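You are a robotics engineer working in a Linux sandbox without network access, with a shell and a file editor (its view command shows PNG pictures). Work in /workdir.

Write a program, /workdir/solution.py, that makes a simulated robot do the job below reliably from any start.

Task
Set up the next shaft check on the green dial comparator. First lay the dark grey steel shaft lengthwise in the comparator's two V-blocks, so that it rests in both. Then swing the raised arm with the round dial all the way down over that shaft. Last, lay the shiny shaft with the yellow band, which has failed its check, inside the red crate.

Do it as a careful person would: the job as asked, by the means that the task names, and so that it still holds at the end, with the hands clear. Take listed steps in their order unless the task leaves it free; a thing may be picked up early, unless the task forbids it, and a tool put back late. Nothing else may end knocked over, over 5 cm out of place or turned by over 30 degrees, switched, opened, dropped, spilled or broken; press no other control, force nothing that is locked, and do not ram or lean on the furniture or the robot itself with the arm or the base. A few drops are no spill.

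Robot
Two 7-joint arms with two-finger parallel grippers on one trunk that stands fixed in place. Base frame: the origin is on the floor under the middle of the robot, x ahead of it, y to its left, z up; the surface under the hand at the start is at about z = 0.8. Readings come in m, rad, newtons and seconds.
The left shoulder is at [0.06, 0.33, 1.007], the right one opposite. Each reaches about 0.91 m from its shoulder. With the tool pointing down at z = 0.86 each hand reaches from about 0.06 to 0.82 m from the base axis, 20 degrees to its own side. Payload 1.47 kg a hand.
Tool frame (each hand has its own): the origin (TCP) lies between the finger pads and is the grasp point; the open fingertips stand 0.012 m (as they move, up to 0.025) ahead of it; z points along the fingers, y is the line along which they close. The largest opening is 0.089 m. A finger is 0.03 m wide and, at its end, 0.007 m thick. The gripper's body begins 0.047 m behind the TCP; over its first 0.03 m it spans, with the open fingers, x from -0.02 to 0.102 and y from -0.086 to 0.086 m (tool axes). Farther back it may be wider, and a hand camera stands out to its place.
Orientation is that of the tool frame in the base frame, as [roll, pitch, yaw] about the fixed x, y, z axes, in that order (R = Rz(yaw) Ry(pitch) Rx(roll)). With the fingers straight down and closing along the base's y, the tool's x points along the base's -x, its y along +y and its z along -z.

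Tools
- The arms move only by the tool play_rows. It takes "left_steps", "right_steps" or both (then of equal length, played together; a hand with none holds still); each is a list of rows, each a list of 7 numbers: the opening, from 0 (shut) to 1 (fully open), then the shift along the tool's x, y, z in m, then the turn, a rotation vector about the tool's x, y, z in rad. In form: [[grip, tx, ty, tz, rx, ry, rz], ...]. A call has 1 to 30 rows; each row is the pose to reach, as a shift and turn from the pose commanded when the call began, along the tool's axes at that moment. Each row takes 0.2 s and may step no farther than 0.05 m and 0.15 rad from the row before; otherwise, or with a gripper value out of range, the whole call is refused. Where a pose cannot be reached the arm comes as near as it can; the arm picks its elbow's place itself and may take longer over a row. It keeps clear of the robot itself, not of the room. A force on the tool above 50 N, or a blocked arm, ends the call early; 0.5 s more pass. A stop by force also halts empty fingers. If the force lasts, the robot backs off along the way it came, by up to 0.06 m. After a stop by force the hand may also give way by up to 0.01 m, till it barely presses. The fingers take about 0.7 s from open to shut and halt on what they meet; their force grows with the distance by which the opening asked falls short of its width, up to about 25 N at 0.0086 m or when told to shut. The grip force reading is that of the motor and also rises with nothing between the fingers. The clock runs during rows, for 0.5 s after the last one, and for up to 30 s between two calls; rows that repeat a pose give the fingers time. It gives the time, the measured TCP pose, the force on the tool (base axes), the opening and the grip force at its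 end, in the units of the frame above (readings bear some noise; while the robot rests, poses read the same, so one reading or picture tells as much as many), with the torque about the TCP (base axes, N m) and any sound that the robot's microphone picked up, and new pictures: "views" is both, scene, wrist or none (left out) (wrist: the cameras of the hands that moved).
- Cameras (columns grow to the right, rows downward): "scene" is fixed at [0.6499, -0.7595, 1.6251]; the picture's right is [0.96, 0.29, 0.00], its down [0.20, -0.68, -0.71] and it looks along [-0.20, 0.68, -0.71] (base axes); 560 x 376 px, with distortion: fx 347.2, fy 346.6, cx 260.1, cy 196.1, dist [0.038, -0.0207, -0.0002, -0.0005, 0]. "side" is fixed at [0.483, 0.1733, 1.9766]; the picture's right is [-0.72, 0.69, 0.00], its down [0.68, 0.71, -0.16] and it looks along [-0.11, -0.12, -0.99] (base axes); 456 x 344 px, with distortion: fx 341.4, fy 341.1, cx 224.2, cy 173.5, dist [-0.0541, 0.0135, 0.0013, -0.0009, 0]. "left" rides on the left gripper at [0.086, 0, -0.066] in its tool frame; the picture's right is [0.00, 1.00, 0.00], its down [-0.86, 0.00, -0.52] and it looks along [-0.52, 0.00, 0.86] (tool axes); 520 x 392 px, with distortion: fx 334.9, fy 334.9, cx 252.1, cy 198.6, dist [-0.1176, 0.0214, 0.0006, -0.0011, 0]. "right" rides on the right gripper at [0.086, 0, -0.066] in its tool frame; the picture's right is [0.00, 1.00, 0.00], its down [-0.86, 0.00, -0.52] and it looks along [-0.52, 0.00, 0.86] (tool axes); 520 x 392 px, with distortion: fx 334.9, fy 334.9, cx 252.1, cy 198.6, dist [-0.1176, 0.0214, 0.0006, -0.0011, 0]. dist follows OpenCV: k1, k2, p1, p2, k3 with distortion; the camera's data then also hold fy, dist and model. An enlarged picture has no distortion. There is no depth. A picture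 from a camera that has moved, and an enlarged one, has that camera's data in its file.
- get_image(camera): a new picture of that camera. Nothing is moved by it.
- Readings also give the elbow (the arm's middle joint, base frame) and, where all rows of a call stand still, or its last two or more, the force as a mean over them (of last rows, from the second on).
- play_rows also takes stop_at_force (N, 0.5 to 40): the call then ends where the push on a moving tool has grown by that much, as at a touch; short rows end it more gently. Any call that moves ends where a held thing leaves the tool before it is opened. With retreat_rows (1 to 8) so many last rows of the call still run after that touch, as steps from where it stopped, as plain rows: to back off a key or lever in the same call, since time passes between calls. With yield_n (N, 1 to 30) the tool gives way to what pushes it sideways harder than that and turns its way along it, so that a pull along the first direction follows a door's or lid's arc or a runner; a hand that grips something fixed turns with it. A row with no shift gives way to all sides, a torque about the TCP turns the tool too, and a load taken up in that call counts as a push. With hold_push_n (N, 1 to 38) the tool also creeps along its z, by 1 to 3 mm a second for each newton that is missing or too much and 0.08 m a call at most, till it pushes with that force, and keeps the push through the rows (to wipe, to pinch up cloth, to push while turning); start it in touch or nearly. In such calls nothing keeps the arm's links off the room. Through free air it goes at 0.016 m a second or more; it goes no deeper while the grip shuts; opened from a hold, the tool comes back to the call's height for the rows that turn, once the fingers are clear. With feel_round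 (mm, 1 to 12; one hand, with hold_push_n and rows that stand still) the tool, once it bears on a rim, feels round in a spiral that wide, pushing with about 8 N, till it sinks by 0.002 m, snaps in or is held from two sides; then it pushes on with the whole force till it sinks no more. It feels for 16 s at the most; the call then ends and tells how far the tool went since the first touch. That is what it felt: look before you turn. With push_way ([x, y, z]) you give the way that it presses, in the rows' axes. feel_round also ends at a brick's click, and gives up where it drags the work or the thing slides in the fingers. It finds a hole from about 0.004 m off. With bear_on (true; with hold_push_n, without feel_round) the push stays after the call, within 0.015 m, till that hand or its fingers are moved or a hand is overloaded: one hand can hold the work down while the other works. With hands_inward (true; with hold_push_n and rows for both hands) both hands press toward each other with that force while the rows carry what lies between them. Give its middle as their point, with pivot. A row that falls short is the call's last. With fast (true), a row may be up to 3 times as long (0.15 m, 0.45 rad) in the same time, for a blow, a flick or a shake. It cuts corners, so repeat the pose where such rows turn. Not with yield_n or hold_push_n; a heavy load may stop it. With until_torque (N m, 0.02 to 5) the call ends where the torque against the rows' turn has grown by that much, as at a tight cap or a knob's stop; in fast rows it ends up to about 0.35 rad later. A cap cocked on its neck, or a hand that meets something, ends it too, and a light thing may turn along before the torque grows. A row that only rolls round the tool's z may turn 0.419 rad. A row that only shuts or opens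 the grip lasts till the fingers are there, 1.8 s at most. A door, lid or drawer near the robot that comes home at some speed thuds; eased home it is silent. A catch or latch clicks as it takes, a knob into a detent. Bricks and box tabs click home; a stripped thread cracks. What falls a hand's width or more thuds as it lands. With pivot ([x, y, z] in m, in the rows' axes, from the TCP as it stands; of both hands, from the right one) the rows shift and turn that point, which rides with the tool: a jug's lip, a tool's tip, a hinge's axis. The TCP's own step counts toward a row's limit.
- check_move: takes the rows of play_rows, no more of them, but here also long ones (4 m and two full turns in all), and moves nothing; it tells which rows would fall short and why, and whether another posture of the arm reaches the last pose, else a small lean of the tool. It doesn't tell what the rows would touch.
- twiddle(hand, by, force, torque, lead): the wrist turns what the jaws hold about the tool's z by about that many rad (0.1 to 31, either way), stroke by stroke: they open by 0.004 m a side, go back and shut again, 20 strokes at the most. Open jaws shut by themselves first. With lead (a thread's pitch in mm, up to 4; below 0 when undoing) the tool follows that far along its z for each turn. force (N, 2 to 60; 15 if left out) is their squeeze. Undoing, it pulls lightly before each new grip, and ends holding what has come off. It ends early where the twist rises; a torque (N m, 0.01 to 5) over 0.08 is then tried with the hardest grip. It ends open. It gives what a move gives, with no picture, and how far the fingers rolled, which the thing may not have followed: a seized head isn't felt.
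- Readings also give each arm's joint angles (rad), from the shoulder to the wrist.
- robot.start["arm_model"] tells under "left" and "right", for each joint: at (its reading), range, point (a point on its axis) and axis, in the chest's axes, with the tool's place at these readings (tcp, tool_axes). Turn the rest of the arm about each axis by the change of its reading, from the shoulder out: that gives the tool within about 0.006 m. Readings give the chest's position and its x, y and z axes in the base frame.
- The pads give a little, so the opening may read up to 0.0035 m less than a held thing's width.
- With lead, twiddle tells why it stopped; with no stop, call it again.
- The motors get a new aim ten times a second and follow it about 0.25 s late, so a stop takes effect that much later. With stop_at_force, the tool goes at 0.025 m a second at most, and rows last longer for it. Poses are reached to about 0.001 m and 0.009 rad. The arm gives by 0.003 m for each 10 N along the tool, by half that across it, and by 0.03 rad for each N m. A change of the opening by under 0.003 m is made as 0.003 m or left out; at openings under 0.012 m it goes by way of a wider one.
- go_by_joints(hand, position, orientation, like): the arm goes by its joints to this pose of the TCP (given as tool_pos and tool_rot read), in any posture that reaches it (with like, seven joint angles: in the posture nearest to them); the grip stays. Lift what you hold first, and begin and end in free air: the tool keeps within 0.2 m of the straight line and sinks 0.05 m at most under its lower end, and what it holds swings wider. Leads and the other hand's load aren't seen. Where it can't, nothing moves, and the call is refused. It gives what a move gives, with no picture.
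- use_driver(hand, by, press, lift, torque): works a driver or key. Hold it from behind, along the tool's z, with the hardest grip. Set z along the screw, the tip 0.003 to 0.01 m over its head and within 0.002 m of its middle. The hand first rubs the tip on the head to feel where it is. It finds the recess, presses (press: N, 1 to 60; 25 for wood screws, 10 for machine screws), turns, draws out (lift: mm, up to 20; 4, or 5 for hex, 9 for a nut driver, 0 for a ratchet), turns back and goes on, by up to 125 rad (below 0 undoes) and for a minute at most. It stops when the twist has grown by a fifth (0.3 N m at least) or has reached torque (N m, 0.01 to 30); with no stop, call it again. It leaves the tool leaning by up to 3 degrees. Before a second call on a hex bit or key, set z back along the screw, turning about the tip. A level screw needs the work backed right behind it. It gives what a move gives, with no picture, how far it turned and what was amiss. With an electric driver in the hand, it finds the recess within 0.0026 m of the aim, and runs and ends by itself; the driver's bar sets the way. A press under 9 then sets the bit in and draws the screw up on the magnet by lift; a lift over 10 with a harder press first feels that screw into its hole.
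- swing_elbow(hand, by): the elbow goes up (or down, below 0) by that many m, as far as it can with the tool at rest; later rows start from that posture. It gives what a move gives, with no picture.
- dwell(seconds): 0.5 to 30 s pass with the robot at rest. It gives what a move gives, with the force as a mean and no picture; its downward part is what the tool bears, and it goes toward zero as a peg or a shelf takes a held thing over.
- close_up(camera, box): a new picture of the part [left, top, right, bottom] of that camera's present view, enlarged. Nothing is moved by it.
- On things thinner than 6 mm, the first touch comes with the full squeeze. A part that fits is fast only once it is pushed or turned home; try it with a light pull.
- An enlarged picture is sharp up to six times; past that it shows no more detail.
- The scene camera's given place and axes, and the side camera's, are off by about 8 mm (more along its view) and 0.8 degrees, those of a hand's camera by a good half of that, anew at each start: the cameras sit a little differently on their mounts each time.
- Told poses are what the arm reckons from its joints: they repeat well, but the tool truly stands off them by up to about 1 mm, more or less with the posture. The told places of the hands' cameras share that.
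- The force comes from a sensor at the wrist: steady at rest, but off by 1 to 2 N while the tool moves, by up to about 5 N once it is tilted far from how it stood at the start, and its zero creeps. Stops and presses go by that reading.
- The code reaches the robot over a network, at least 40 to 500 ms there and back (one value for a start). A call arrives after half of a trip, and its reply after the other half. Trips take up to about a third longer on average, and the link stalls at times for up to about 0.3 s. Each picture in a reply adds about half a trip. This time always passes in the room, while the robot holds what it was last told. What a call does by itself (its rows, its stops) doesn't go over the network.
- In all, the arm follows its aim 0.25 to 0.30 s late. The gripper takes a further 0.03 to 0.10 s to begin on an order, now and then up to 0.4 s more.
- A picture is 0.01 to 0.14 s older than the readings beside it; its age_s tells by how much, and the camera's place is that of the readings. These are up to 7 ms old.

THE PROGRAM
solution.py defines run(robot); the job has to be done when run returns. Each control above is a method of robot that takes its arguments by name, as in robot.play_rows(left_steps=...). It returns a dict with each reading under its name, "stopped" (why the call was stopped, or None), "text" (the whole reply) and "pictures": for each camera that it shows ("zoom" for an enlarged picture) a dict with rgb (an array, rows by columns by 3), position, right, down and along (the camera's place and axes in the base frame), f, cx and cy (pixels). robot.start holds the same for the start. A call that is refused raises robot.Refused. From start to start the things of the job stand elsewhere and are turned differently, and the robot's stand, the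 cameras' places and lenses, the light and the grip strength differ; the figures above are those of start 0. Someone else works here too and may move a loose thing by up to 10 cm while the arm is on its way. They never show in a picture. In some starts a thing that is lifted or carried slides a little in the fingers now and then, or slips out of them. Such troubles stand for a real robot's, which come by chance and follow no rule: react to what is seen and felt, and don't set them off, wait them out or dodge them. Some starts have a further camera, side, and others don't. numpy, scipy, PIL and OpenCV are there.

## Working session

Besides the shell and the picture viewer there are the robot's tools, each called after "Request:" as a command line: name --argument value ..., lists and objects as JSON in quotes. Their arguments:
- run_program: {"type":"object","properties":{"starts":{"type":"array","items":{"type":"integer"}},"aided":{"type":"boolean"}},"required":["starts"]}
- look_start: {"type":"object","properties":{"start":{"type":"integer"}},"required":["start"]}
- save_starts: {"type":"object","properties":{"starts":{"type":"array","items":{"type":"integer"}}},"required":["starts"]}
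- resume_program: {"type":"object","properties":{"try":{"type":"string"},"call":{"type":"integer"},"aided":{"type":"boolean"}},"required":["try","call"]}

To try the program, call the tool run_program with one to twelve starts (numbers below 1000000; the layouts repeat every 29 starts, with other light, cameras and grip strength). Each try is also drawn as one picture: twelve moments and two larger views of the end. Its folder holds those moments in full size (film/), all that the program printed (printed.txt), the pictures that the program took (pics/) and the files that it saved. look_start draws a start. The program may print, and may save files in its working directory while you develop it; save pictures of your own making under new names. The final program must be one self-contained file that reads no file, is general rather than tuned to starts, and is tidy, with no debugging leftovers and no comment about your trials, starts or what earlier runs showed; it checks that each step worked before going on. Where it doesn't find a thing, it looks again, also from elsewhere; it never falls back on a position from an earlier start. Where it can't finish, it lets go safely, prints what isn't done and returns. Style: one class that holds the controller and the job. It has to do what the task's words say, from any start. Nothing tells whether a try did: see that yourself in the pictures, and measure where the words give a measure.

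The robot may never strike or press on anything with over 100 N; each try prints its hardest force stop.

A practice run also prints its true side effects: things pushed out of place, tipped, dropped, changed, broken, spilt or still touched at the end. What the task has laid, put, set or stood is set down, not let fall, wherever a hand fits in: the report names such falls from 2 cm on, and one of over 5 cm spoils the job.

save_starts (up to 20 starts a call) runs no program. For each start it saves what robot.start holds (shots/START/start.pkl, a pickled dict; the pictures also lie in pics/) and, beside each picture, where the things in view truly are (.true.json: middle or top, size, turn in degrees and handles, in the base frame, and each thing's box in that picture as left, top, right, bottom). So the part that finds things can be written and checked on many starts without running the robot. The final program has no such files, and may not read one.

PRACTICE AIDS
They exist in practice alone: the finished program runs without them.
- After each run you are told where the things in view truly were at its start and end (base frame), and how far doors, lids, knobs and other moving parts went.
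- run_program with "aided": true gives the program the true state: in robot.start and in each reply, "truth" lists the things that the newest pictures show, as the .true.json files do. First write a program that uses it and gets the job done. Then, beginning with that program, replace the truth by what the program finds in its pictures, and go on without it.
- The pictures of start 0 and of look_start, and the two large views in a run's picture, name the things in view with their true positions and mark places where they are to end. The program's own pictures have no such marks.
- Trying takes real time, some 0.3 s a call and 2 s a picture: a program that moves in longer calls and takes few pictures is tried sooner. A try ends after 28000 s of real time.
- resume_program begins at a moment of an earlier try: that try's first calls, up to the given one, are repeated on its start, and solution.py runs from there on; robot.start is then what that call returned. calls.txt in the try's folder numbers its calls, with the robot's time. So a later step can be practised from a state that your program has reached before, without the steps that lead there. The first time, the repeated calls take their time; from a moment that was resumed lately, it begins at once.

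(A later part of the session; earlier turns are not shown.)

```bash
cd /workdir && sed -n 400,760p solution.py
```

```text
def crate_edge_points(view):
    """Points of the largest red patch's true outline, at the height of the crate's rim."""
    colour = blur(view["colour"], 0.8)
    red = ndimage.binary_opening(colour[..., 0] - np.abs(colour[..., 1]) > 0.2, iterations=2)
    hidden = view["clear"] == 0
    labels, count = ndimage.label(red & ~hidden)
    if count == 0:
        return np.zeros((0, 3))
    areas = np.bincount(labels.ravel())[1:]
    patch = ndimage.binary_fill_holes(np.isin(labels, 1 + np.flatnonzero(areas > 0.2 * areas.max())))
    hull = np.zeros(patch.shape, np.uint8)
    cv2.fillConvexPoly(hull, cv2.convexHull(cv2.findNonZero(patch.astype(np.uint8))), 1)
    edge = patch & ~ndimage.binary_erosion(patch) & ~ndimage.binary_erosion(hull, iterations=4)
    edge &= ndimage.binary_erosion(~hidden, iterations=4)
    if edge.sum() < 100:
        return np.zeros((0, 3))
    pixels = np.argwhere(edge)[:, ::-1]
    return unproject(view, pixels[::len(pixels) // 300 + 1], BENCH + CRATE_RIM[2])


def find_crate(view):
    """Yields quality and frame of the red crate, if its silhouette in this view fixes it beyond doubt."""
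    points = crate_edge_points(view)
    if len(points) == 0:
        return
    half_length, half_width, top = CRATE_RIM
    half = np.array([half_length, half_width])
    normals = np.array([heading_vector(angle)[:2] for angle in np.radians(np.arange(0, 360, 7.5))])
    rim = np.abs(normals) @ (half - CRATE_CORNER) + CRATE_CORNER

    def frame_of(fit):
        return np.array([fit[0], fit[1], BENCH, fit[2]])

    def outside(fit):
        eye = within(frame_of(fit), view["place"])
        foot = (rim - CRATE_FOOT_INSET) * (1 - top / eye[2]) + normals @ eye[:2] * top / eye[2]
        return within(frame_of(fit), points)[:, :2] @ normals.T - np.maximum(rim, foot)

    guesses = []
    for yaw in np.radians(np.arange(0, 180, 5)):
        low, high = np.percentile((points @ turn([0, 0, yaw]))[:, :2], [3, 97], axis=0)
        for x, y in itertools.product(*zip(low + half, high - half)):
            guesses.append([*(turn([0, 0, yaw]) @ [x, y, 0])[:2], yaw])
    guesses.sort(key=lambda guess: np.minimum(np.abs(outside(guess).max(axis=1)), 0.03).mean())
    fits = [optimize.least_squares(lambda fit: outside(fit).max(axis=1), guess, loss="cauchy", f_scale=0.002).x
            for guess in guesses[:16]]
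    shares = np.array([np.mean(np.abs(outside(fit).max(axis=1)) < 0.004) for fit in fits])
    best = fits[np.argmax(shares)]
    rivals = [share for fit, share in zip(fits, shares) if np.linalg.norm(fit[:2] - best[:2]) > 0.01]
    gaps = outside(best)
    support = normals[gaps.argmax(axis=1)[np.abs(gaps.max(axis=1)) < 0.004]]
    firmness = np.linalg.eigvalsh(support.T @ support)[0] / len(points)
    if shares.max() > max([0.65, *rivals]) + 0.05 and firmness > 0.1:
        yield firmness, frame_of(best)


# ---------------------------------------------------------------- shafts

def difference(a, b):
    return np.linalg.norm((a - b) * COLOUR_WEIGHTS, axis=-1)


def stripe_contrast(colour, flank):
    """How far each cell is steel that stands out from the cells flank rows above and below it."""
    above, below = ((colour - np.roll(colour, shift, axis=0)) * COLOUR_WEIGHTS for shift in (flank, -flank))
    weaker = np.minimum(np.linalg.norm(above, axis=-1), np.linalg.norm(below, axis=-1))
    alike = np.sqrt(np.maximum((above * below).sum(axis=-1), 0))
    steel = ramp(colour[..., 0], -0.34, -0.18) * ramp(colour[..., 0], 0.9, 0.5)
    return steel * np.minimum(weaker, 2 * alike)


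def shaft_guesses(view, centre, reach, z):
    """End points of the few best shaft-long stripes at height z within reach of a centre."""
    cell = 0.002
    cells = int((reach + SHAFT_LENGTH / 2) / cell)
    grid = level_grid(centre, cells, cell, z)
    smooth = blur(view["colour"], max(0.5, 0.0017 * pixels_per_metre(view, grid[cells, cells])))
    plan = sample(view, np.dstack([smooth, view["clear"]]), grid)
    length, found = int(SHAFT_LENGTH / cell), []
    for degrees in range(0, 180, 2):
        back = cv2.getRotationMatrix2D((cells, cells), degrees, 1)
        turned = cv2.warpAffine(plan, back, plan.shape[:2], flags=cv2.INTER_LINEAR | cv2.WARP_INVERSE_MAP)
        stripe = ramp(stripe_contrast(turned[..., :3], 5), 0.06, 0.3) * (turned[..., 3] > 0.99)
        score = cv2.blur(stripe, (length, 1), borderType=cv2.BORDER_CONSTANT)
        rows = score.max(axis=1)
        for row in np.flatnonzero((rows == ndimage.maximum_filter1d(rows, 7)) & (rows > 0.2)):
            column = np.flatnonzero(score[row] > rows[row] - 0.01).mean()
            j, i = back @ [[column - length / 2, column + length / 2], [row, row], [1, 1]]
            found.append((rows[row], grid[0, 0] + np.column_stack([i, j, [0, 0]]) * cell))
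    guesses = []
    for _, ends in sorted(found, key=lambda entry: -entry[0]):
        if all(np.median(distance_to_segment(np.linspace(*ends, 9), *other)) > 0.012 for other in guesses):
            guesses.append(ends)
    return guesses[:8]


def distance_to_segment(points, a, b):
    share = np.clip((points - a) @ (b - a) / max((b - a) @ (b - a), 1e-9), 0, 1)
    return np.linalg.norm(points - a - share[..., None] * (b - a), axis=-1)


def shaft_strip(view, ends):
    """Colours and visibility round a line, in rows 0.5 mm apart and columns 1 mm apart, with their points."""
    axis = unit(ends[1] - ends[0])
    across = unit(np.cross(ends.mean(axis=0) - view["place"], axis))
    points = (ends.mean(axis=0) + np.arange(-50, 51)[:, None, None] * 0.0005 * across
              + np.arange(-190, 191)[:, None] * 0.001 * axis)
    return sample(view, view["colour"], points), sample(view, view["clear"], points) > 0.99, points


def measure_shaft(view, guess):
    """The stripe next to a guessed shaft: its seen ends, which of them are true ends, and its looks."""
    colour, clear, points = shaft_strip(view, guess)
    contrast = stripe_contrast(cv2.blur(colour, (3, 15)), 18) * clear
    columns = np.arange(70, 311)
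    lines = np.array(list(itertools.product(range(32, 69), repeat=2)))
    rows = np.linspace(lines[:, 0], lines[:, 1], len(columns), axis=1).round().astype(int)
    score = np.tanh(contrast / 0.4)[rows, columns].mean(axis=1)
    first, last = lines[score >= 0.97 * score.max()].mean(axis=0).round().astype(int)
    heights = points[50, columns[[0, -1]], 2]
    colour, clear, points = shaft_strip(view, along_sight(view, points[[first, last], columns[[0, -1]]], heights))

    smooth = cv2.blur(colour, (3, 11))
    stripe = ramp(stripe_contrast(smooth, 18)[50], 0.04, 0.2) * clear[50]
    gain = np.r_[0, np.cumsum(stripe - 0.4)]
    stop = int(np.argmax(gain - np.minimum.accumulate(gain)))
    start = int(np.argmin(gain[:stop + 1]))
    if stop - start < 60:
        return None

    def flanked_by(ground):
        return min((ground & clear)[side, start:stop].mean(axis=1).max() for side in ([20, 30], [70, 80]))

    coloured = (np.abs(smooth[..., 0]) > 0.27) & clear
    beyond = (coloured[50, max(start - 12, 0):max(start - 3, 1)], coloured[50, min(stop + 3, 380):stop + 12])
    return {"ends": points[50, [start, stop - 1]], "true_ends": [part.mean() > 0.7 for part in beyond],
            "length": (stop - start) * 0.001, "cover": stripe[start:stop].mean(),
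            "alone": flanked_by(coloured), "on_green": flanked_by(smooth[..., 0] < -0.08),
            "tint": np.median(smooth[50, start:stop, :2], axis=0),
            "shade": np.median(smooth[50, start:stop, 2]) - np.median(smooth[[10, 90], start:stop, 2])}


def is_lone_steel(stripe, banded):
    """Whether a stripe looks like a shaft by itself; only the shiny, banded one may mirror much of the red crate."""
    redness, blueness = stripe["tint"]
    grey = redness < (0.45 if banded else 0.22) and blueness > -0.2 and stripe["shade"] > -0.8
    return grey and stripe["cover"] > 0.75 and (stripe["alone"] > 0.25 or stripe["on_green"] > 0.68)


def whole_shaft(view, stripe, banded):
    """Both ends of the shaft that a stripe shows, wholly or from one true end on; None if it is no shaft."""
    a, b = stripe["ends"]
    axis = unit(b - a)
    sights = stripe["ends"] - view["place"]
    overshoot = 0.0025 * np.abs(sights @ axis) / np.linalg.norm(np.cross(sights, axis), axis=1)
    a, b = a + overshoot[0] * axis, b - overshoot[1] * axis
    spare = SHAFT_LENGTH - np.linalg.norm(b - a)
    if abs(spare) < 0.012:
        return np.array([a - axis * spare / 2, b + axis * spare / 2])
    trusted = stripe["true_ends"]
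    if all(trusted) and spare < 0:  # it lies higher than assumed, and so looks longer
        return np.array([a, b])
    if all(trusted) and 0 < spare < (0.06 if banded else 0.035):  # a tip seen at a slant mirrors what is behind it
        trusted = overshoot < overshoot[::-1]
    if sum(trusted) != 1 or abs(spare) > 0.1:
        return None
    return np.array([a, b + axis * spare] if trusted[0] else [a - axis * spare, b])


def has_band(view, ends):
    """Whether a shaft wears the yellow band near an end; None where the view leaves that open."""
    colour, clear, _ = shaft_strip(view, ends)
    yellow = cv2.blur(-colour[..., 1] - np.abs(colour[..., 0]), (7, 3))[42:59].max(axis=0)
    places = np.r_[75:110, 270:305]
    strength = yellow[places].max() - max(0, np.median(yellow[110:270]))
    if strength > 0.2:
        return True
    return False if strength < 0.15 and clear[50, places].all() else None


def find_shafts(view, banded, centre, reach, z=BENCH + SHAFT_RADIUS):
    """Yields quality and ends of each shaft, banded or not, that lies by itself at height z near a centre."""
    for guess in shaft_guesses(view, centre, reach, z):
        stripe = measure_shaft(view, guess)
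        ends = whole_shaft(view, stripe, banded) if stripe and is_lone_steel(stripe, banded) else None
        if ends is not None and has_band(view, ends) is banded:
            yield stripe["cover"] + stripe["alone"] - 20 * abs(stripe["length"] - SHAFT_LENGTH), ends


def triangulate_shaft(view, ends, other, banded):
    """The ends found in one view, lifted off the bench if the other view shows that shaft raised or aslant."""
    lifts = np.mgrid[-10:45, -10:45].reshape(2, -1).T * 0.003
    lines = np.array([along_sight(view, ends, ends[:, 2] + lift) for lift in lifts])
    points = np.linspace(lines[:, 0], lines[:, 1], 60, axis=1)
    across = unit(np.cross(points - other["place"], np.diff(lines, axis=1)))
    smooth = blur(other["colour"], 1.5)
    colour = np.array([sample(other, smooth, points + side * 0.009 * across) for side in (-1, 0, 1)])
    score = (np.tanh(stripe_contrast(colour, 1)[1] / 0.4) * sample(other, other["clear"], points)).mean(axis=1)
    lift = lifts[score >= 0.95 * score.max()].mean(axis=0)
    if score.max() > 0.2 and lift.min() > -0.012 and lift.max() > 0.01:
        stripe = measure_shaft(view, along_sight(view, ends, ends[:, 2] + lift))
        lifted = stripe and whole_shaft(view, stripe, banded)
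        if lifted is not None:
            return lifted
    return ends


def locate_shaft(above, beside, banded, centre):
    """Ends of the shaft near a centre, from two views of which at least one shows it whole; else None."""
    found = []
    for view, other in ((above, beside), (beside, above)):
        ends = best_of(find_shafts(view, banded, centre, 0.14))
        if ends is not None:
            found.append(triangulate_shaft(view, ends, other, banded))
    return max(found, key=lambda ends: ends[:, 2].max() > BENCH + 2 * SHAFT_RADIUS, default=None)


def stripe_along(view, ends):
    """The stripe, if the view shows a good length of shaft on the line between two points."""
    stripe = measure_shaft(view, ends)
    if stripe is None or stripe["length"] < 0.11:
        return None
    astray = np.linalg.norm(np.cross(stripe["ends"] - ends[0], unit(ends[1] - ends[0])), axis=1)
    return stripe if astray.max() < 0.007 else None


def seat_shift(view, comparator):
    """How far, at least, the shaft in the V-blocks is shifted from their middle; infinite if none lies there."""
    stripe = stripe_along(view, placed(comparator, shaft_ends([0, 0, SEAT_HEIGHT], np.pi / 2)))
    if stripe is None:
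        return np.inf
    near, far = within(comparator, stripe["ends"])[:, 1]
    return min(max(0, far - SHAFT_LENGTH / 2), near + SHAFT_LENGTH / 2)


def shaft_is_in_crate(view, crate):
    found = find_shafts(view, True, crate, 0.05, BENCH + CRATE_FLOOR + SHAFT_RADIUS)
    return any((np.abs(within(crate, ends)[:, :2]) < np.subtract(CRATE_RIM[:2], 0.012)).all() for _, ends in found)


def find_free_place(view, centre):
    """Frame of the barest stretch of bench near a centre, with room for a shaft and the hand, and how bare it is."""
    bare = ramp(likeness(blur(view["colour"], 1), BENCH_COLOUR, 0.12), 0.3, 0.5)
    roomy = 0.9 * cv2.erode(bare, np.ones((9, 9))) + 0.1 * blur(bare, 40)
    model = np.array([(x, y, 0, 1) for x in np.linspace(-0.15, 0.15, 16) for y in np.linspace(-0.06, 0.06, 7)])
    return match_model(view, roomy.astype(np.float32), model, centre, 0.12, 0.005, np.radians(np.arange(0, 180, 15)))


# ---------------------------------------------------------------- controller and job

def require(condition, complaint):
    if not condition:
        raise RuntimeError(complaint)


class ShaftCheck:
    """Works with one hand at a time, the other one parked, and does the job in checked steps."""

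    def __init__(self, robot):
        self.robot = robot
        self.readings = dict(robot.start)
        self.opening = dict.fromkeys(HANDS, OPEN)
        self.hand = None
        self.mounts = {}
        self.surveys = []
        self.comparator = None
        self.holding = False
        self.resting_pose = None  # where on the bench the held shaft can be put back
        self.setbacks = 0  # in the present step

    # ------------------------------------------------------------ moving

    def reading(self, name):
        return np.array(self.readings[f"{self.hand}_{name}"])

    def axes(self):
        return Rotation.from_euler("xyz", self.reading("tool_rot")).as_matrix()

    def pose(self):
        """The measured pose; its heading counts the whole turns that the wrist's last joint has made."""
        place, wound = self.reading("tool_pos"), self.reading("joint angles")[6]
        heading, lean, pitch = Rotation.from_matrix(FINGERS_DOWN @ self.axes()).as_euler("ZXY") * [-1, 1, 1]
        turns = np.round((wound - winding(self.hand, place, heading)) / (2 * np.pi))
        return np.r_[place, heading + SIDE[self.hand] * 2 * np.pi * turns, lean, pitch]

    def grips(self, radius):
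        return abs(self.reading("grip_width") - 2 * radius) < 0.004

    def play(self, steps, **options):
        """Plays rows of shift and turn, minding a held shaft; gives the reason for a stop, if any."""
        rows = [[self.opening[self.hand] / OPEN, *map(float, step)] for step in steps]
        self.readings.update(self.robot.play_rows(**{f"{self.hand}_steps": rows}, **options))
        if self.holding and not self.grips(SHAFT_RADIUS):
            self.holding = False
            raise RuntimeError("the shaft slipped out of the fingers")
        return self.readings["stopped"]

    def set_fingers(self, opening):
        self.opening[self.hand] = opening
        self.play([np.zeros(6)])

    def move(self, *poses, step=0.035, touch=None, leeway=0.01):
        """Goes through poses; with touch (N) it ends at such a push, and tells whether it did."""
        path = [self.pose()]
        for pose in poses:
            change = pose - path[-1]
            count = int(max(np.linalg.norm(change[:3]) / step, np.abs(change[3:]).sum() / 0.13)) + 1
            path += list(np.linspace(path[-1], pose, count + 1)[1:])
        for first in range(1, len(path), ROWS):
            place, axes = self.reading("tool_pos"), self.axes()
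            steps = [np.r_[(pose[:3] - place) @ axes, Rotation.from_matrix(axes.T @ attitude(pose[3:])).as_rotvec()]
                     for pose in path[first:first + ROWS]]
            stopped = self.play(steps, **({"stop_at_force": touch} if touch else {}))
            if stopped:
                require(touch, stopped)
                return True
        require(np.linalg.norm(self.reading("tool_pos") - path[-1][:3]) < leeway, "the hand fell short of its goal")
        return False

    def approach(self, pose, step=0.005):
        require(not self.move(pose, step=step, touch=4), "the hand met something on its way")

    def touch_down(self, pose, beyond):
        """Lowers the hand to a pose, or so far beyond it, until it bears; tells whether it does."""
        self.approach(raised(pose, 0.01), step=0.003)
        return self.move(raised(pose, -beyond), step=0.001, touch=3)

    def back_off(self, z):
        if self.pose()[2] < z - 0.005:
            self.move(backed(self.pose(), z), step=0.02, leeway=np.inf)

    def travel(self, pose, opening=OPEN):
        """Takes the empty hand to a pose, passing above the dial; an arm that has wound itself up is parked first."""
        if np.abs(self.reading("joint angles")[[0, 2, 4]]).max() > 2.3:
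            self.park()
        self.back_off(HOVER_HEIGHT)
        self.opening[self.hand] = opening
        above = [drawn_in(self.hand, raised(end, TRAVEL_HEIGHT - end[2]))
                 for end in (self.pose(), pose) if end[2] < TRAVEL_HEIGHT - 0.005]
        self.move(*above, pose, leeway=0.06)

    def park(self):
        """Takes the empty hand aside, into a posture in which no joint is near its end."""
        self.back_off(HOVER_HEIGHT)
        pose, side = self.pose(), SIDE[self.hand]
        if pose[2] < TRAVEL_HEIGHT + 0.03:
            self.move(drawn_in(self.hand, raised(pose, TRAVEL_HEIGHT + 0.05 - pose[2])), leeway=np.inf)
        place = [PARKING[0], side * PARKING[1], PARKING[2]]
        try:
            self.readings.update(self.robot.go_by_joints(hand=self.hand, position=place, like=PARKING_JOINTS,
                                                         orientation=[np.pi, 0, side * np.pi / 2]))
        except self.robot.Refused:
            self.move(upright(place, place[2], side * 1.5 * np.pi), leeway=0.06)
        require(not self.readings["stopped"], "the hand was stopped on its way aside")

    def use(self, hand):
        """Makes this the working hand: the other one is parked, and this one's camera calibrated."""
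        if hand != self.hand:
            self.hand = OTHER[hand]
```

```bash
cd /workdir && sed -n 760,1064p solution.py
```

```text
            self.hand = OTHER[hand]
            self.park()
            self.hand = hand
        if hand not in self.mounts:
            self.survey(STATIONS[0])

    # ------------------------------------------------------------ looking

    def picture(self):
        return self.robot.get_image(camera=self.hand)["pictures"][self.hand]

    def look(self):
        return make_view(self.picture(), self.mounts[self.hand], self.reading("grip_width"))

    def aim_down(self, place, heading):
        """Holds the camera high above a place, looking straight down."""
        angles = [heading, 0, SURVEY_PITCH]
        self.travel(np.r_[[place[0], place[1], SURVEY_HEIGHT] - attitude(angles) @ CAMERA_PLACE, angles])

    def survey(self, station):
        """Takes three turned views from above a station; a hand's first such views calibrate its camera."""
        side, pictures = SIDE[self.hand], []
        for quarter in (3, 2, 1) if side * self.pose()[3] > np.pi else (1, 2, 3):
            self.aim_down([station[0], side * station[1]], side * quarter * np.pi / 2)
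            pictures.append(self.picture())
        if self.hand not in self.mounts:
            views = [make_view(picture, np.zeros(6)) for picture in pictures]
            self.mounts[self.hand] = mount_from_turning(views, mount_from_fingers(views))
        self.surveys += [make_view(picture, self.mounts[self.hand]) for picture in pictures]

    def search(self, name, finder, first_hand):
        """The best that a finder sees in the surveys at hand, or else from one station after another."""
        first, searched = self.setbacks // 2 % len(STATIONS), 0
        tour = itertools.product(STATIONS[first:] + STATIONS[:first], (first_hand, OTHER[first_hand]))
        for station, hand in [(None, None), *tour]:
            if station:
                self.use(hand)
                if len(self.surveys) == searched:
                    self.survey(station)
            found = best_of(pair for view in self.surveys[searched:] for pair in finder(view))
            if found is not None:
                return found
            searched = len(self.surveys)
        raise RuntimeError(f"the {name} is nowhere to be seen")

    def hover(self, centre, heading, height=HOVER_HEIGHT, aside=0.0):
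        """Looks along a shaft at a centre, from above its near end or from the side that is easier to reach."""
        across = heading_vector(heading + np.pi / 2)
        across *= np.copysign(aside, across @ ([SHARED_REACH, SIDE[self.hand] * 0.1, 0] - centre))
        place = centre - 0.07 * heading_vector(heading) + across
        self.travel(drawn_in(self.hand, upright(place, height, heading)))
        return self.look()

    # ------------------------------------------------------------ handling shafts

    def grasp_heading(self, centre, heading):
        """The better way round to hold a shaft: with the camera in the open and in reach, the wrist little wound."""
        preference = -1 if self.setbacks > 2 and self.setbacks % 2 else 1  # repeated setbacks: try the other way

        def cost(option):
            camera = centre[:3] - 0.1 * heading_vector(option)
            return (max(0, 0.15 - level_distance(camera, self.comparator))
                    + max(0, 0.22 - level_distance(camera, SHOULDER[nearer_hand(camera)]))
                    + max(0, level_distance(camera, SHOULDER[self.hand]) - REACH - 0.02)
                    + 0.005 * preference * abs(winding(self.hand, centre, option)))
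        return min(both_ways(self.hand, centre, heading), key=cost)

    def dial_nearness(self, place):
        """From 0, where an upright hand is clear of the raised dial, to 1 at the V-blocks."""
        x, y, _ = within(self.comparator, place)
        return ramp(x, -0.065, 0) * (abs(y) < 0.12)

    def grasp_pose(self, ends, heading):
        """The pose, roughly of this heading, that holds a shaft by its middle."""
        near, far = sorted(ends, key=lambda end: end @ heading_vector(heading))
        centre, heading = ends.mean(axis=0), heading + (direction(near, far) - heading + np.pi) % (2 * np.pi) - np.pi
        lean = SEAT_LEAN * self.dial_nearness(centre) * np.sin(heading - self.comparator[3])
        angles = [heading, lean * ramp(centre[2] - BENCH, 0.01, 0.03), np.arcsin(unit(near - far)[2])]
        return np.r_[centre - SHAFT_AHEAD * attitude(angles)[:, 2], angles]

    def home_in(self, ends, banded):
        """Looks at a shaft from beside and from above, following it if it was moved; gives the pose that grasps it."""
        for aside in (0.08, 0.06, 0.1):
            centre = ends.mean(axis=0)
            heading = self.grasp_heading(centre, direction(*ends))
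            beside = self.hover(centre, heading, TRAVEL_HEIGHT, aside)
            above = self.hover(centre, heading, TRAVEL_HEIGHT if self.dial_nearness(centre) else HOVER_HEIGHT)
            ends = locate_shaft(above, beside, banded, centre)
            require(ends is not None, "the shaft isn't where it was seen")
            grasp = self.grasp_pose(ends, heading)
            if level_distance(ends.mean(axis=0), centre) < 0.02 and abs(grasp[3] - heading) < 0.15:
                return grasp
        raise RuntimeError("the shaft doesn't lie still")

    def draw_clear(self, grasp):
        """Takes a shaft that lies tight against something by a free end, and slides it toward the open bench."""
        along, across = heading_vector(grasp[3]), heading_vector(grasp[3] + np.pi / 2)
        across *= np.copysign(0.035, across @ (placed(self.comparator, [-TURNING_ROOM, 0, 0]) - grasp[:3]))
        tips = [grasp[:3] + side * (SHAFT_LENGTH / 2 + 0.004) * along for side in (1, -1)]
        for tip in sorted(tips, key=lambda tip: -level_distance(tip, self.comparator)):
            self.travel(upright(tip, CARRY_HEIGHT, grasp[3]), SHAFT_OPENING)
            if not self.move(upright(tip, grasp[2] + 0.002, grasp[3]), step=0.003, touch=4):
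                self.set_fingers(0)
                self.approach(upright(tip + across, grasp[2] + 0.002, grasp[3]))
                return

    def pick_up(self, grasp):
        self.opening[self.hand] = SHAFT_OPENING
        self.move(backed(grasp, HOVER_HEIGHT), leeway=0.06)
        blocked = self.move(backed(grasp, grasp[2] + 0.016), step=0.005, touch=4)
        ends = grasp[:3] + shaft_ends([0, 0, SHAFT_AHEAD], 0) @ attitude(grasp[3:]).T
        require(stripe_along(self.look(), ends), "the shaft isn't between the fingers")
        on_bench = grasp[2] < BENCH + FINGERTIP + 0.003
        if blocked and on_bench:
            self.draw_clear(grasp)
        require(not blocked, "the fingers found no room beside the shaft")
        self.touch_down(grasp, 0.006)
        self.set_fingers(0)
        require(self.grips(SHAFT_RADIUS), "the fingers didn't close on the shaft")
        self.holding = True
        if on_bench or self.resting_pose is None:
            self.resting_pose = grasp
        self.back_off(max(CARRY_HEIGHT, grasp[2] + 0.08))

    def with_turning_room(self, pose):
        """A pose made upright and drawn back from the comparator, far enough for a held shaft to turn."""
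        crowding = max(0, within(self.comparator, pose[:3])[0] + TURNING_ROOM)
        return upright(pose[:3] - crowding * heading_vector(self.comparator[3]), max(pose[2], CARRY_HEIGHT), pose[3])

    def carry(self, pose):
        """Takes the held shaft to a pose, turning it only where it can't meet the comparator."""
        self.move(self.with_turning_room(self.pose()), self.with_turning_room(pose), pose)

    def release(self):
        self.holding = False
        self.set_fingers(SHAFT_OPENING)

    def lay_down(self, pose):
        require(self.touch_down(pose, 0.01), "nothing is there to take the shaft")
        self.release()

    def pass_on(self, ends, banded):
        """Lays a shaft on a free part of the bench that both hands reach; gives its ends there."""
        self.use(nearer_hand(ends.mean(axis=0)))
        middle = np.array([SHARED_REACH, 0, BENCH])
        self.aim_down(middle, SIDE[self.hand] * np.pi)
        place, bareness = find_free_place(self.look(), middle)
        require(bareness > 0.95, "there is no free place to pass the shaft on")
        self.pick_up(self.home_in(ends, banded))
        heading = self.grasp_heading(place, place[3])
        self.carry(upright(place, CARRY_HEIGHT, heading))
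        self.lay_down(upright(place, BENCH + FINGERTIP, heading))
        return shaft_ends(place[:3] + [0, 0, SHAFT_RADIUS], heading)

    def fetch(self, banded, goal, hands):
        """Finds a shaft and picks it up with one of the given hands that also reaches the goal."""
        ends = self.search("shaft", lambda view: find_shafts(view, banded, view["place"], 0.36), "right")

        def stretch(hand):
            return max(level_distance(place, SHOULDER[hand]) for place in (ends.mean(axis=0), goal))

        if min(map(stretch, hands)) > REACH:
            ends = self.pass_on(ends, banded)
        self.use(min(hands, key=stretch))
        self.pick_up(self.home_in(ends, banded))

    # ------------------------------------------------------------ at the comparator

    def comparator_pose(self, point, lean, ahead=0.0):
        """The pose, along the V-blocks, that has a point of the comparator's frame so far ahead of the TCP."""
        angles = [unwound(self.hand, self.comparator, self.comparator[3] + np.pi / 2), lean, 0]
        return np.r_[placed(self.comparator, point) - ahead * attitude(angles)[:, 2], angles]

    def handle_pose(self, angle, ahead=0.012):
        """The pose that holds the dial arm's handle; the hand leans more as the arm comes down."""
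        return self.comparator_pose(handle_place(angle, -0.063), np.pi / 4 - angle / 3, ahead)

    def inspect(self):
        """Looks at the comparator from close by, from elsewhere after a setback, and measures its frame anew."""
        if self.comparator is None:
            self.comparator = self.search("comparator", find_comparator, "right")
        self.use(nearer_hand(self.comparator))
        self.travel(self.comparator_pose(VIEWPOINTS[self.setbacks % len(VIEWPOINTS)], np.radians(12)))
        view = self.look()
        self.comparator = refine_comparator(view, self.comparator)
        require(self.comparator is not None, "the comparator isn't where it was seen")
        return view

    def arm_angle(self, view):
        angle, quality = find_handle(view, self.comparator)
        require(quality > 0.3, "the dial arm's handle can't be made out")
        return angle

    def seat_dark_shaft(self):
        allowance = min(0.015 + 0.005 * self.setbacks, BLOCK_SPAN[0])
        shift = seat_shift(self.inspect(), self.comparator)
        if abs(shift) < allowance:
            return
        if shift == np.inf:
            self.fetch(False, self.comparator, [self.hand])
        else:  # it lies there off centre: take it anew, between the blocks
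            ends = placed(self.comparator, shaft_ends([0, np.clip(shift, -0.03, 0.03), SEAT_HEIGHT], np.pi / 2))
            self.pick_up(self.grasp_pose(ends, self.pose()[3]))
        self.carry(self.comparator_pose([-TURNING_ROOM, 0, CARRY_HEIGHT - BENCH], 0))
        self.move(self.comparator_pose([-0.1, 0, SEAT_HEIGHT + 0.033], SEAT_LEAN, SHAFT_AHEAD))
        seat = self.comparator_pose([0, 0, SEAT_HEIGHT], SEAT_LEAN, SHAFT_AHEAD)
        self.approach(raised(seat, 0.028))
        self.lay_down(seat)
        require(abs(seat_shift(self.inspect(), self.comparator)) < allowance, "the shaft isn't centred in the V-blocks")

    def lower_dial_arm(self):
        angle, nearly_down = self.arm_angle(self.inspect()), np.radians(8)
        self.travel(self.handle_pose(angle, 0.09), opening=0.04)
        self.approach(self.handle_pose(angle))
        self.set_fingers(2 * HANDLE_RADIUS - 0.003)  # a light grip, in which the handle can roll
        if angle > nearly_down:
            self.move(*map(self.handle_pose, np.linspace(angle, nearly_down, 20)))
        stopped = self.move(*map(self.handle_pose, np.arange(min(angle, nearly_down), -0.2, -0.015)), touch=5)
        self.release()
        view = self.inspect()
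        require(stopped and self.arm_angle(view) < np.radians(6), "the dial arm isn't all the way down")
        require(abs(seat_shift(view, self.comparator)) < BLOCK_SPAN[1], "the shaft has left the V-blocks")

    # ------------------------------------------------------------ at the crate

    def crate_heading(self, crate):
        """The diagonal of the crate along which the hand comes in most directly, with the wrist not overwound."""
        options = [heading for skew in (-CRATE_DIAGONAL, CRATE_DIAGONAL)
                   for heading in both_ways(self.hand, crate, crate[3] + skew)
                   if abs(winding(self.hand, crate, heading)) < 2.6]
        return min(options, key=lambda heading: level_distance(crate[:3] - 0.1 * heading_vector(heading), self.pose()))

    def carry_to_crate(self, crate):
        """Brings the held shaft up to the crate, following that if it was moved; gives its frame."""
        for rise in (0.02, 0.08, 0.16, 0.08):
            heading = self.crate_heading(crate)
            place = crate[:3] - 0.1 * heading_vector(heading)
            self.carry(drawn_in(self.hand, upright(place, CARRY_HEIGHT + rise, heading)))
            seen = best_of(find_crate(self.look()))
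            if seen is not None:
                if level_distance(seen, crate) < 0.015:
                    return seen
                crate = seen
        raise RuntimeError("the crate isn't where it was seen")

    def reject_banded_shaft(self):
        crate = self.search("red crate", find_crate, "left")
        if any(shaft_is_in_crate(view, crate) for view in self.surveys):
            return
        self.fetch(True, crate, HANDS)
        crate = self.carry_to_crate(crate)
        heading = self.crate_heading(crate)
        self.carry(upright(crate, CARRY_HEIGHT, heading))
        self.lay_down(upright(crate, BENCH + CRATE_FLOOR + FINGERTIP, heading))
        view, laid = self.hover(crate[:3], heading), shaft_ends(crate[:3] + [0, 0, CRATE_FLOOR + SHAFT_RADIUS], heading)
        require(stripe_along(view, laid) or shaft_is_in_crate(view, crate), "the shaft isn't seen in the crate")

    # ------------------------------------------------------------ the job

    def let_go(self):
        """Frees the hand after a setback; a held shaft is set down where it came from, or else where it is."""
        if self.holding:
            with contextlib.suppress(RuntimeError, self.robot.Refused):
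                self.back_off(HOVER_HEIGHT)
                place, heading = self.resting_pose[:3], self.resting_pose[3]
                self.carry(upright(place, HOVER_HEIGHT, unwound(self.hand, place, heading)))
        if self.holding:
            pose = self.pose()
            self.move(raised(pose, BENCH + FINGERTIP - 0.01 - pose[2]), step=0.002, touch=6, leeway=np.inf)
        if self.opening[self.hand] < SHAFT_OPENING:
            self.release()

    def withdraw(self):
        self.let_go()
        self.park()

    def attempt(self, action):
        """Tries an action until it works, each new try with a free hand and a new look; tells whether it did."""
        self.setbacks = 0
        while self.setbacks < ATTEMPTS:
            try:
                if self.setbacks:
                    self.let_go()
                action()
                return True
            except (RuntimeError, ValueError, self.robot.Refused) as trouble:
                print(f"Setback: {trouble}.")
                self.setbacks += 1
                self.surveys = []
        return False

    def run(self):
        steps = {"lay the dark shaft in the V-blocks": self.seat_dark_shaft,
                 "swing the dial arm down": self.lower_dial_arm,
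                 "lay the banded shaft in the red crate": self.reject_banded_shaft}
        undone = list(steps)
        while undone and self.attempt(steps[undone[0]]):
            undone.pop(0)
        if not self.attempt(self.withdraw):
            undone.append("take the hands clear")
        print("Not done: " + "; ".join(undone) + "." if undone else "All three steps are done.")


def run(robot):
    ShaftCheck(robot).run()
```

View /workdir/runs/021_start392456/film.png

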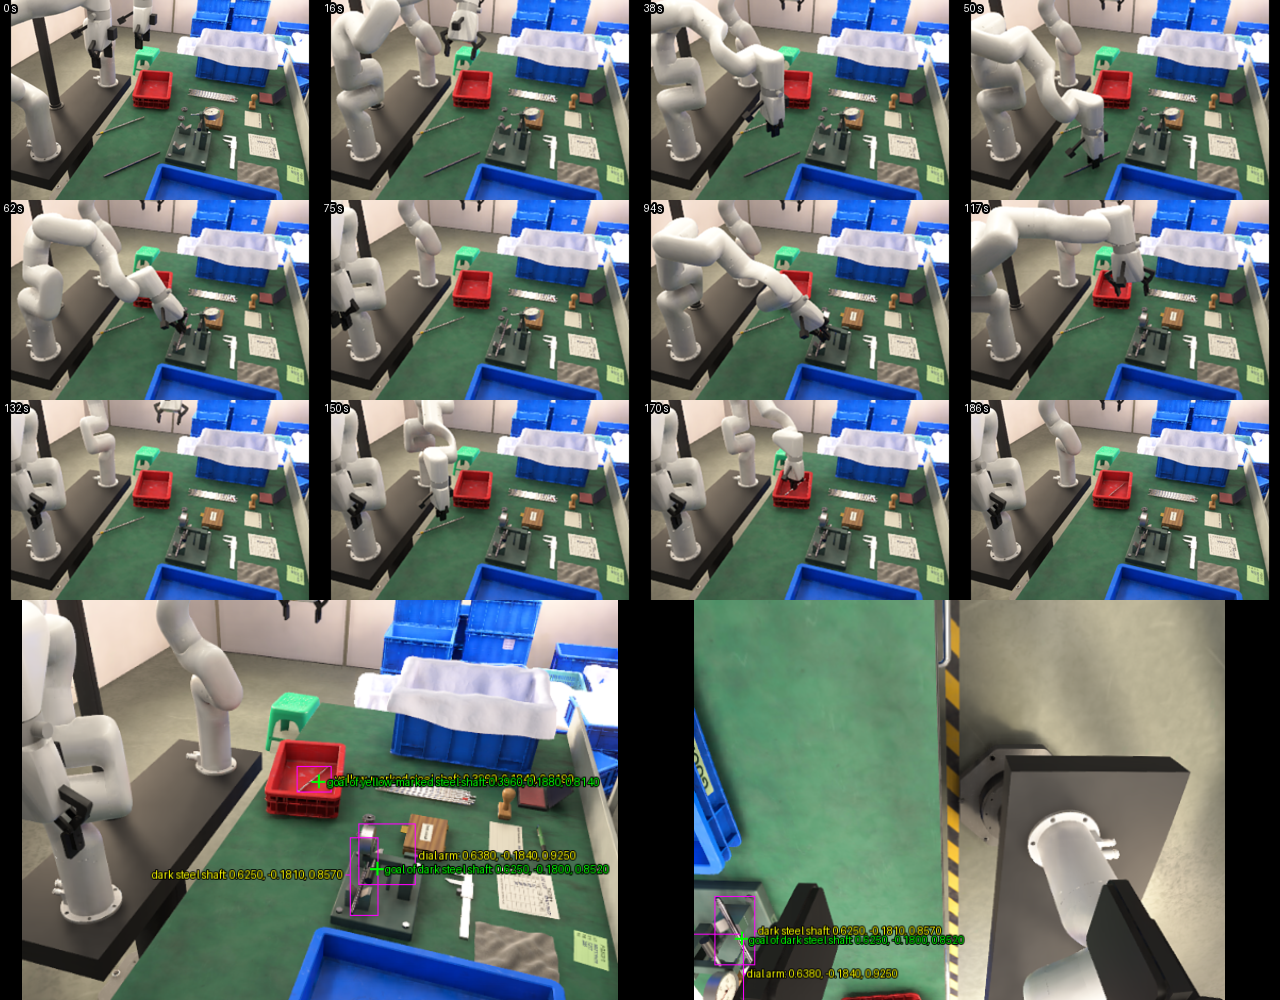

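```bash
cd /workdir && cmp solution.py runs/021_start392456/solution.py && echo same; cat runs/0{19,20,21}_*/printed.txt | sort | uniq -c
```

```text
same
     29 All three steps are done.
```

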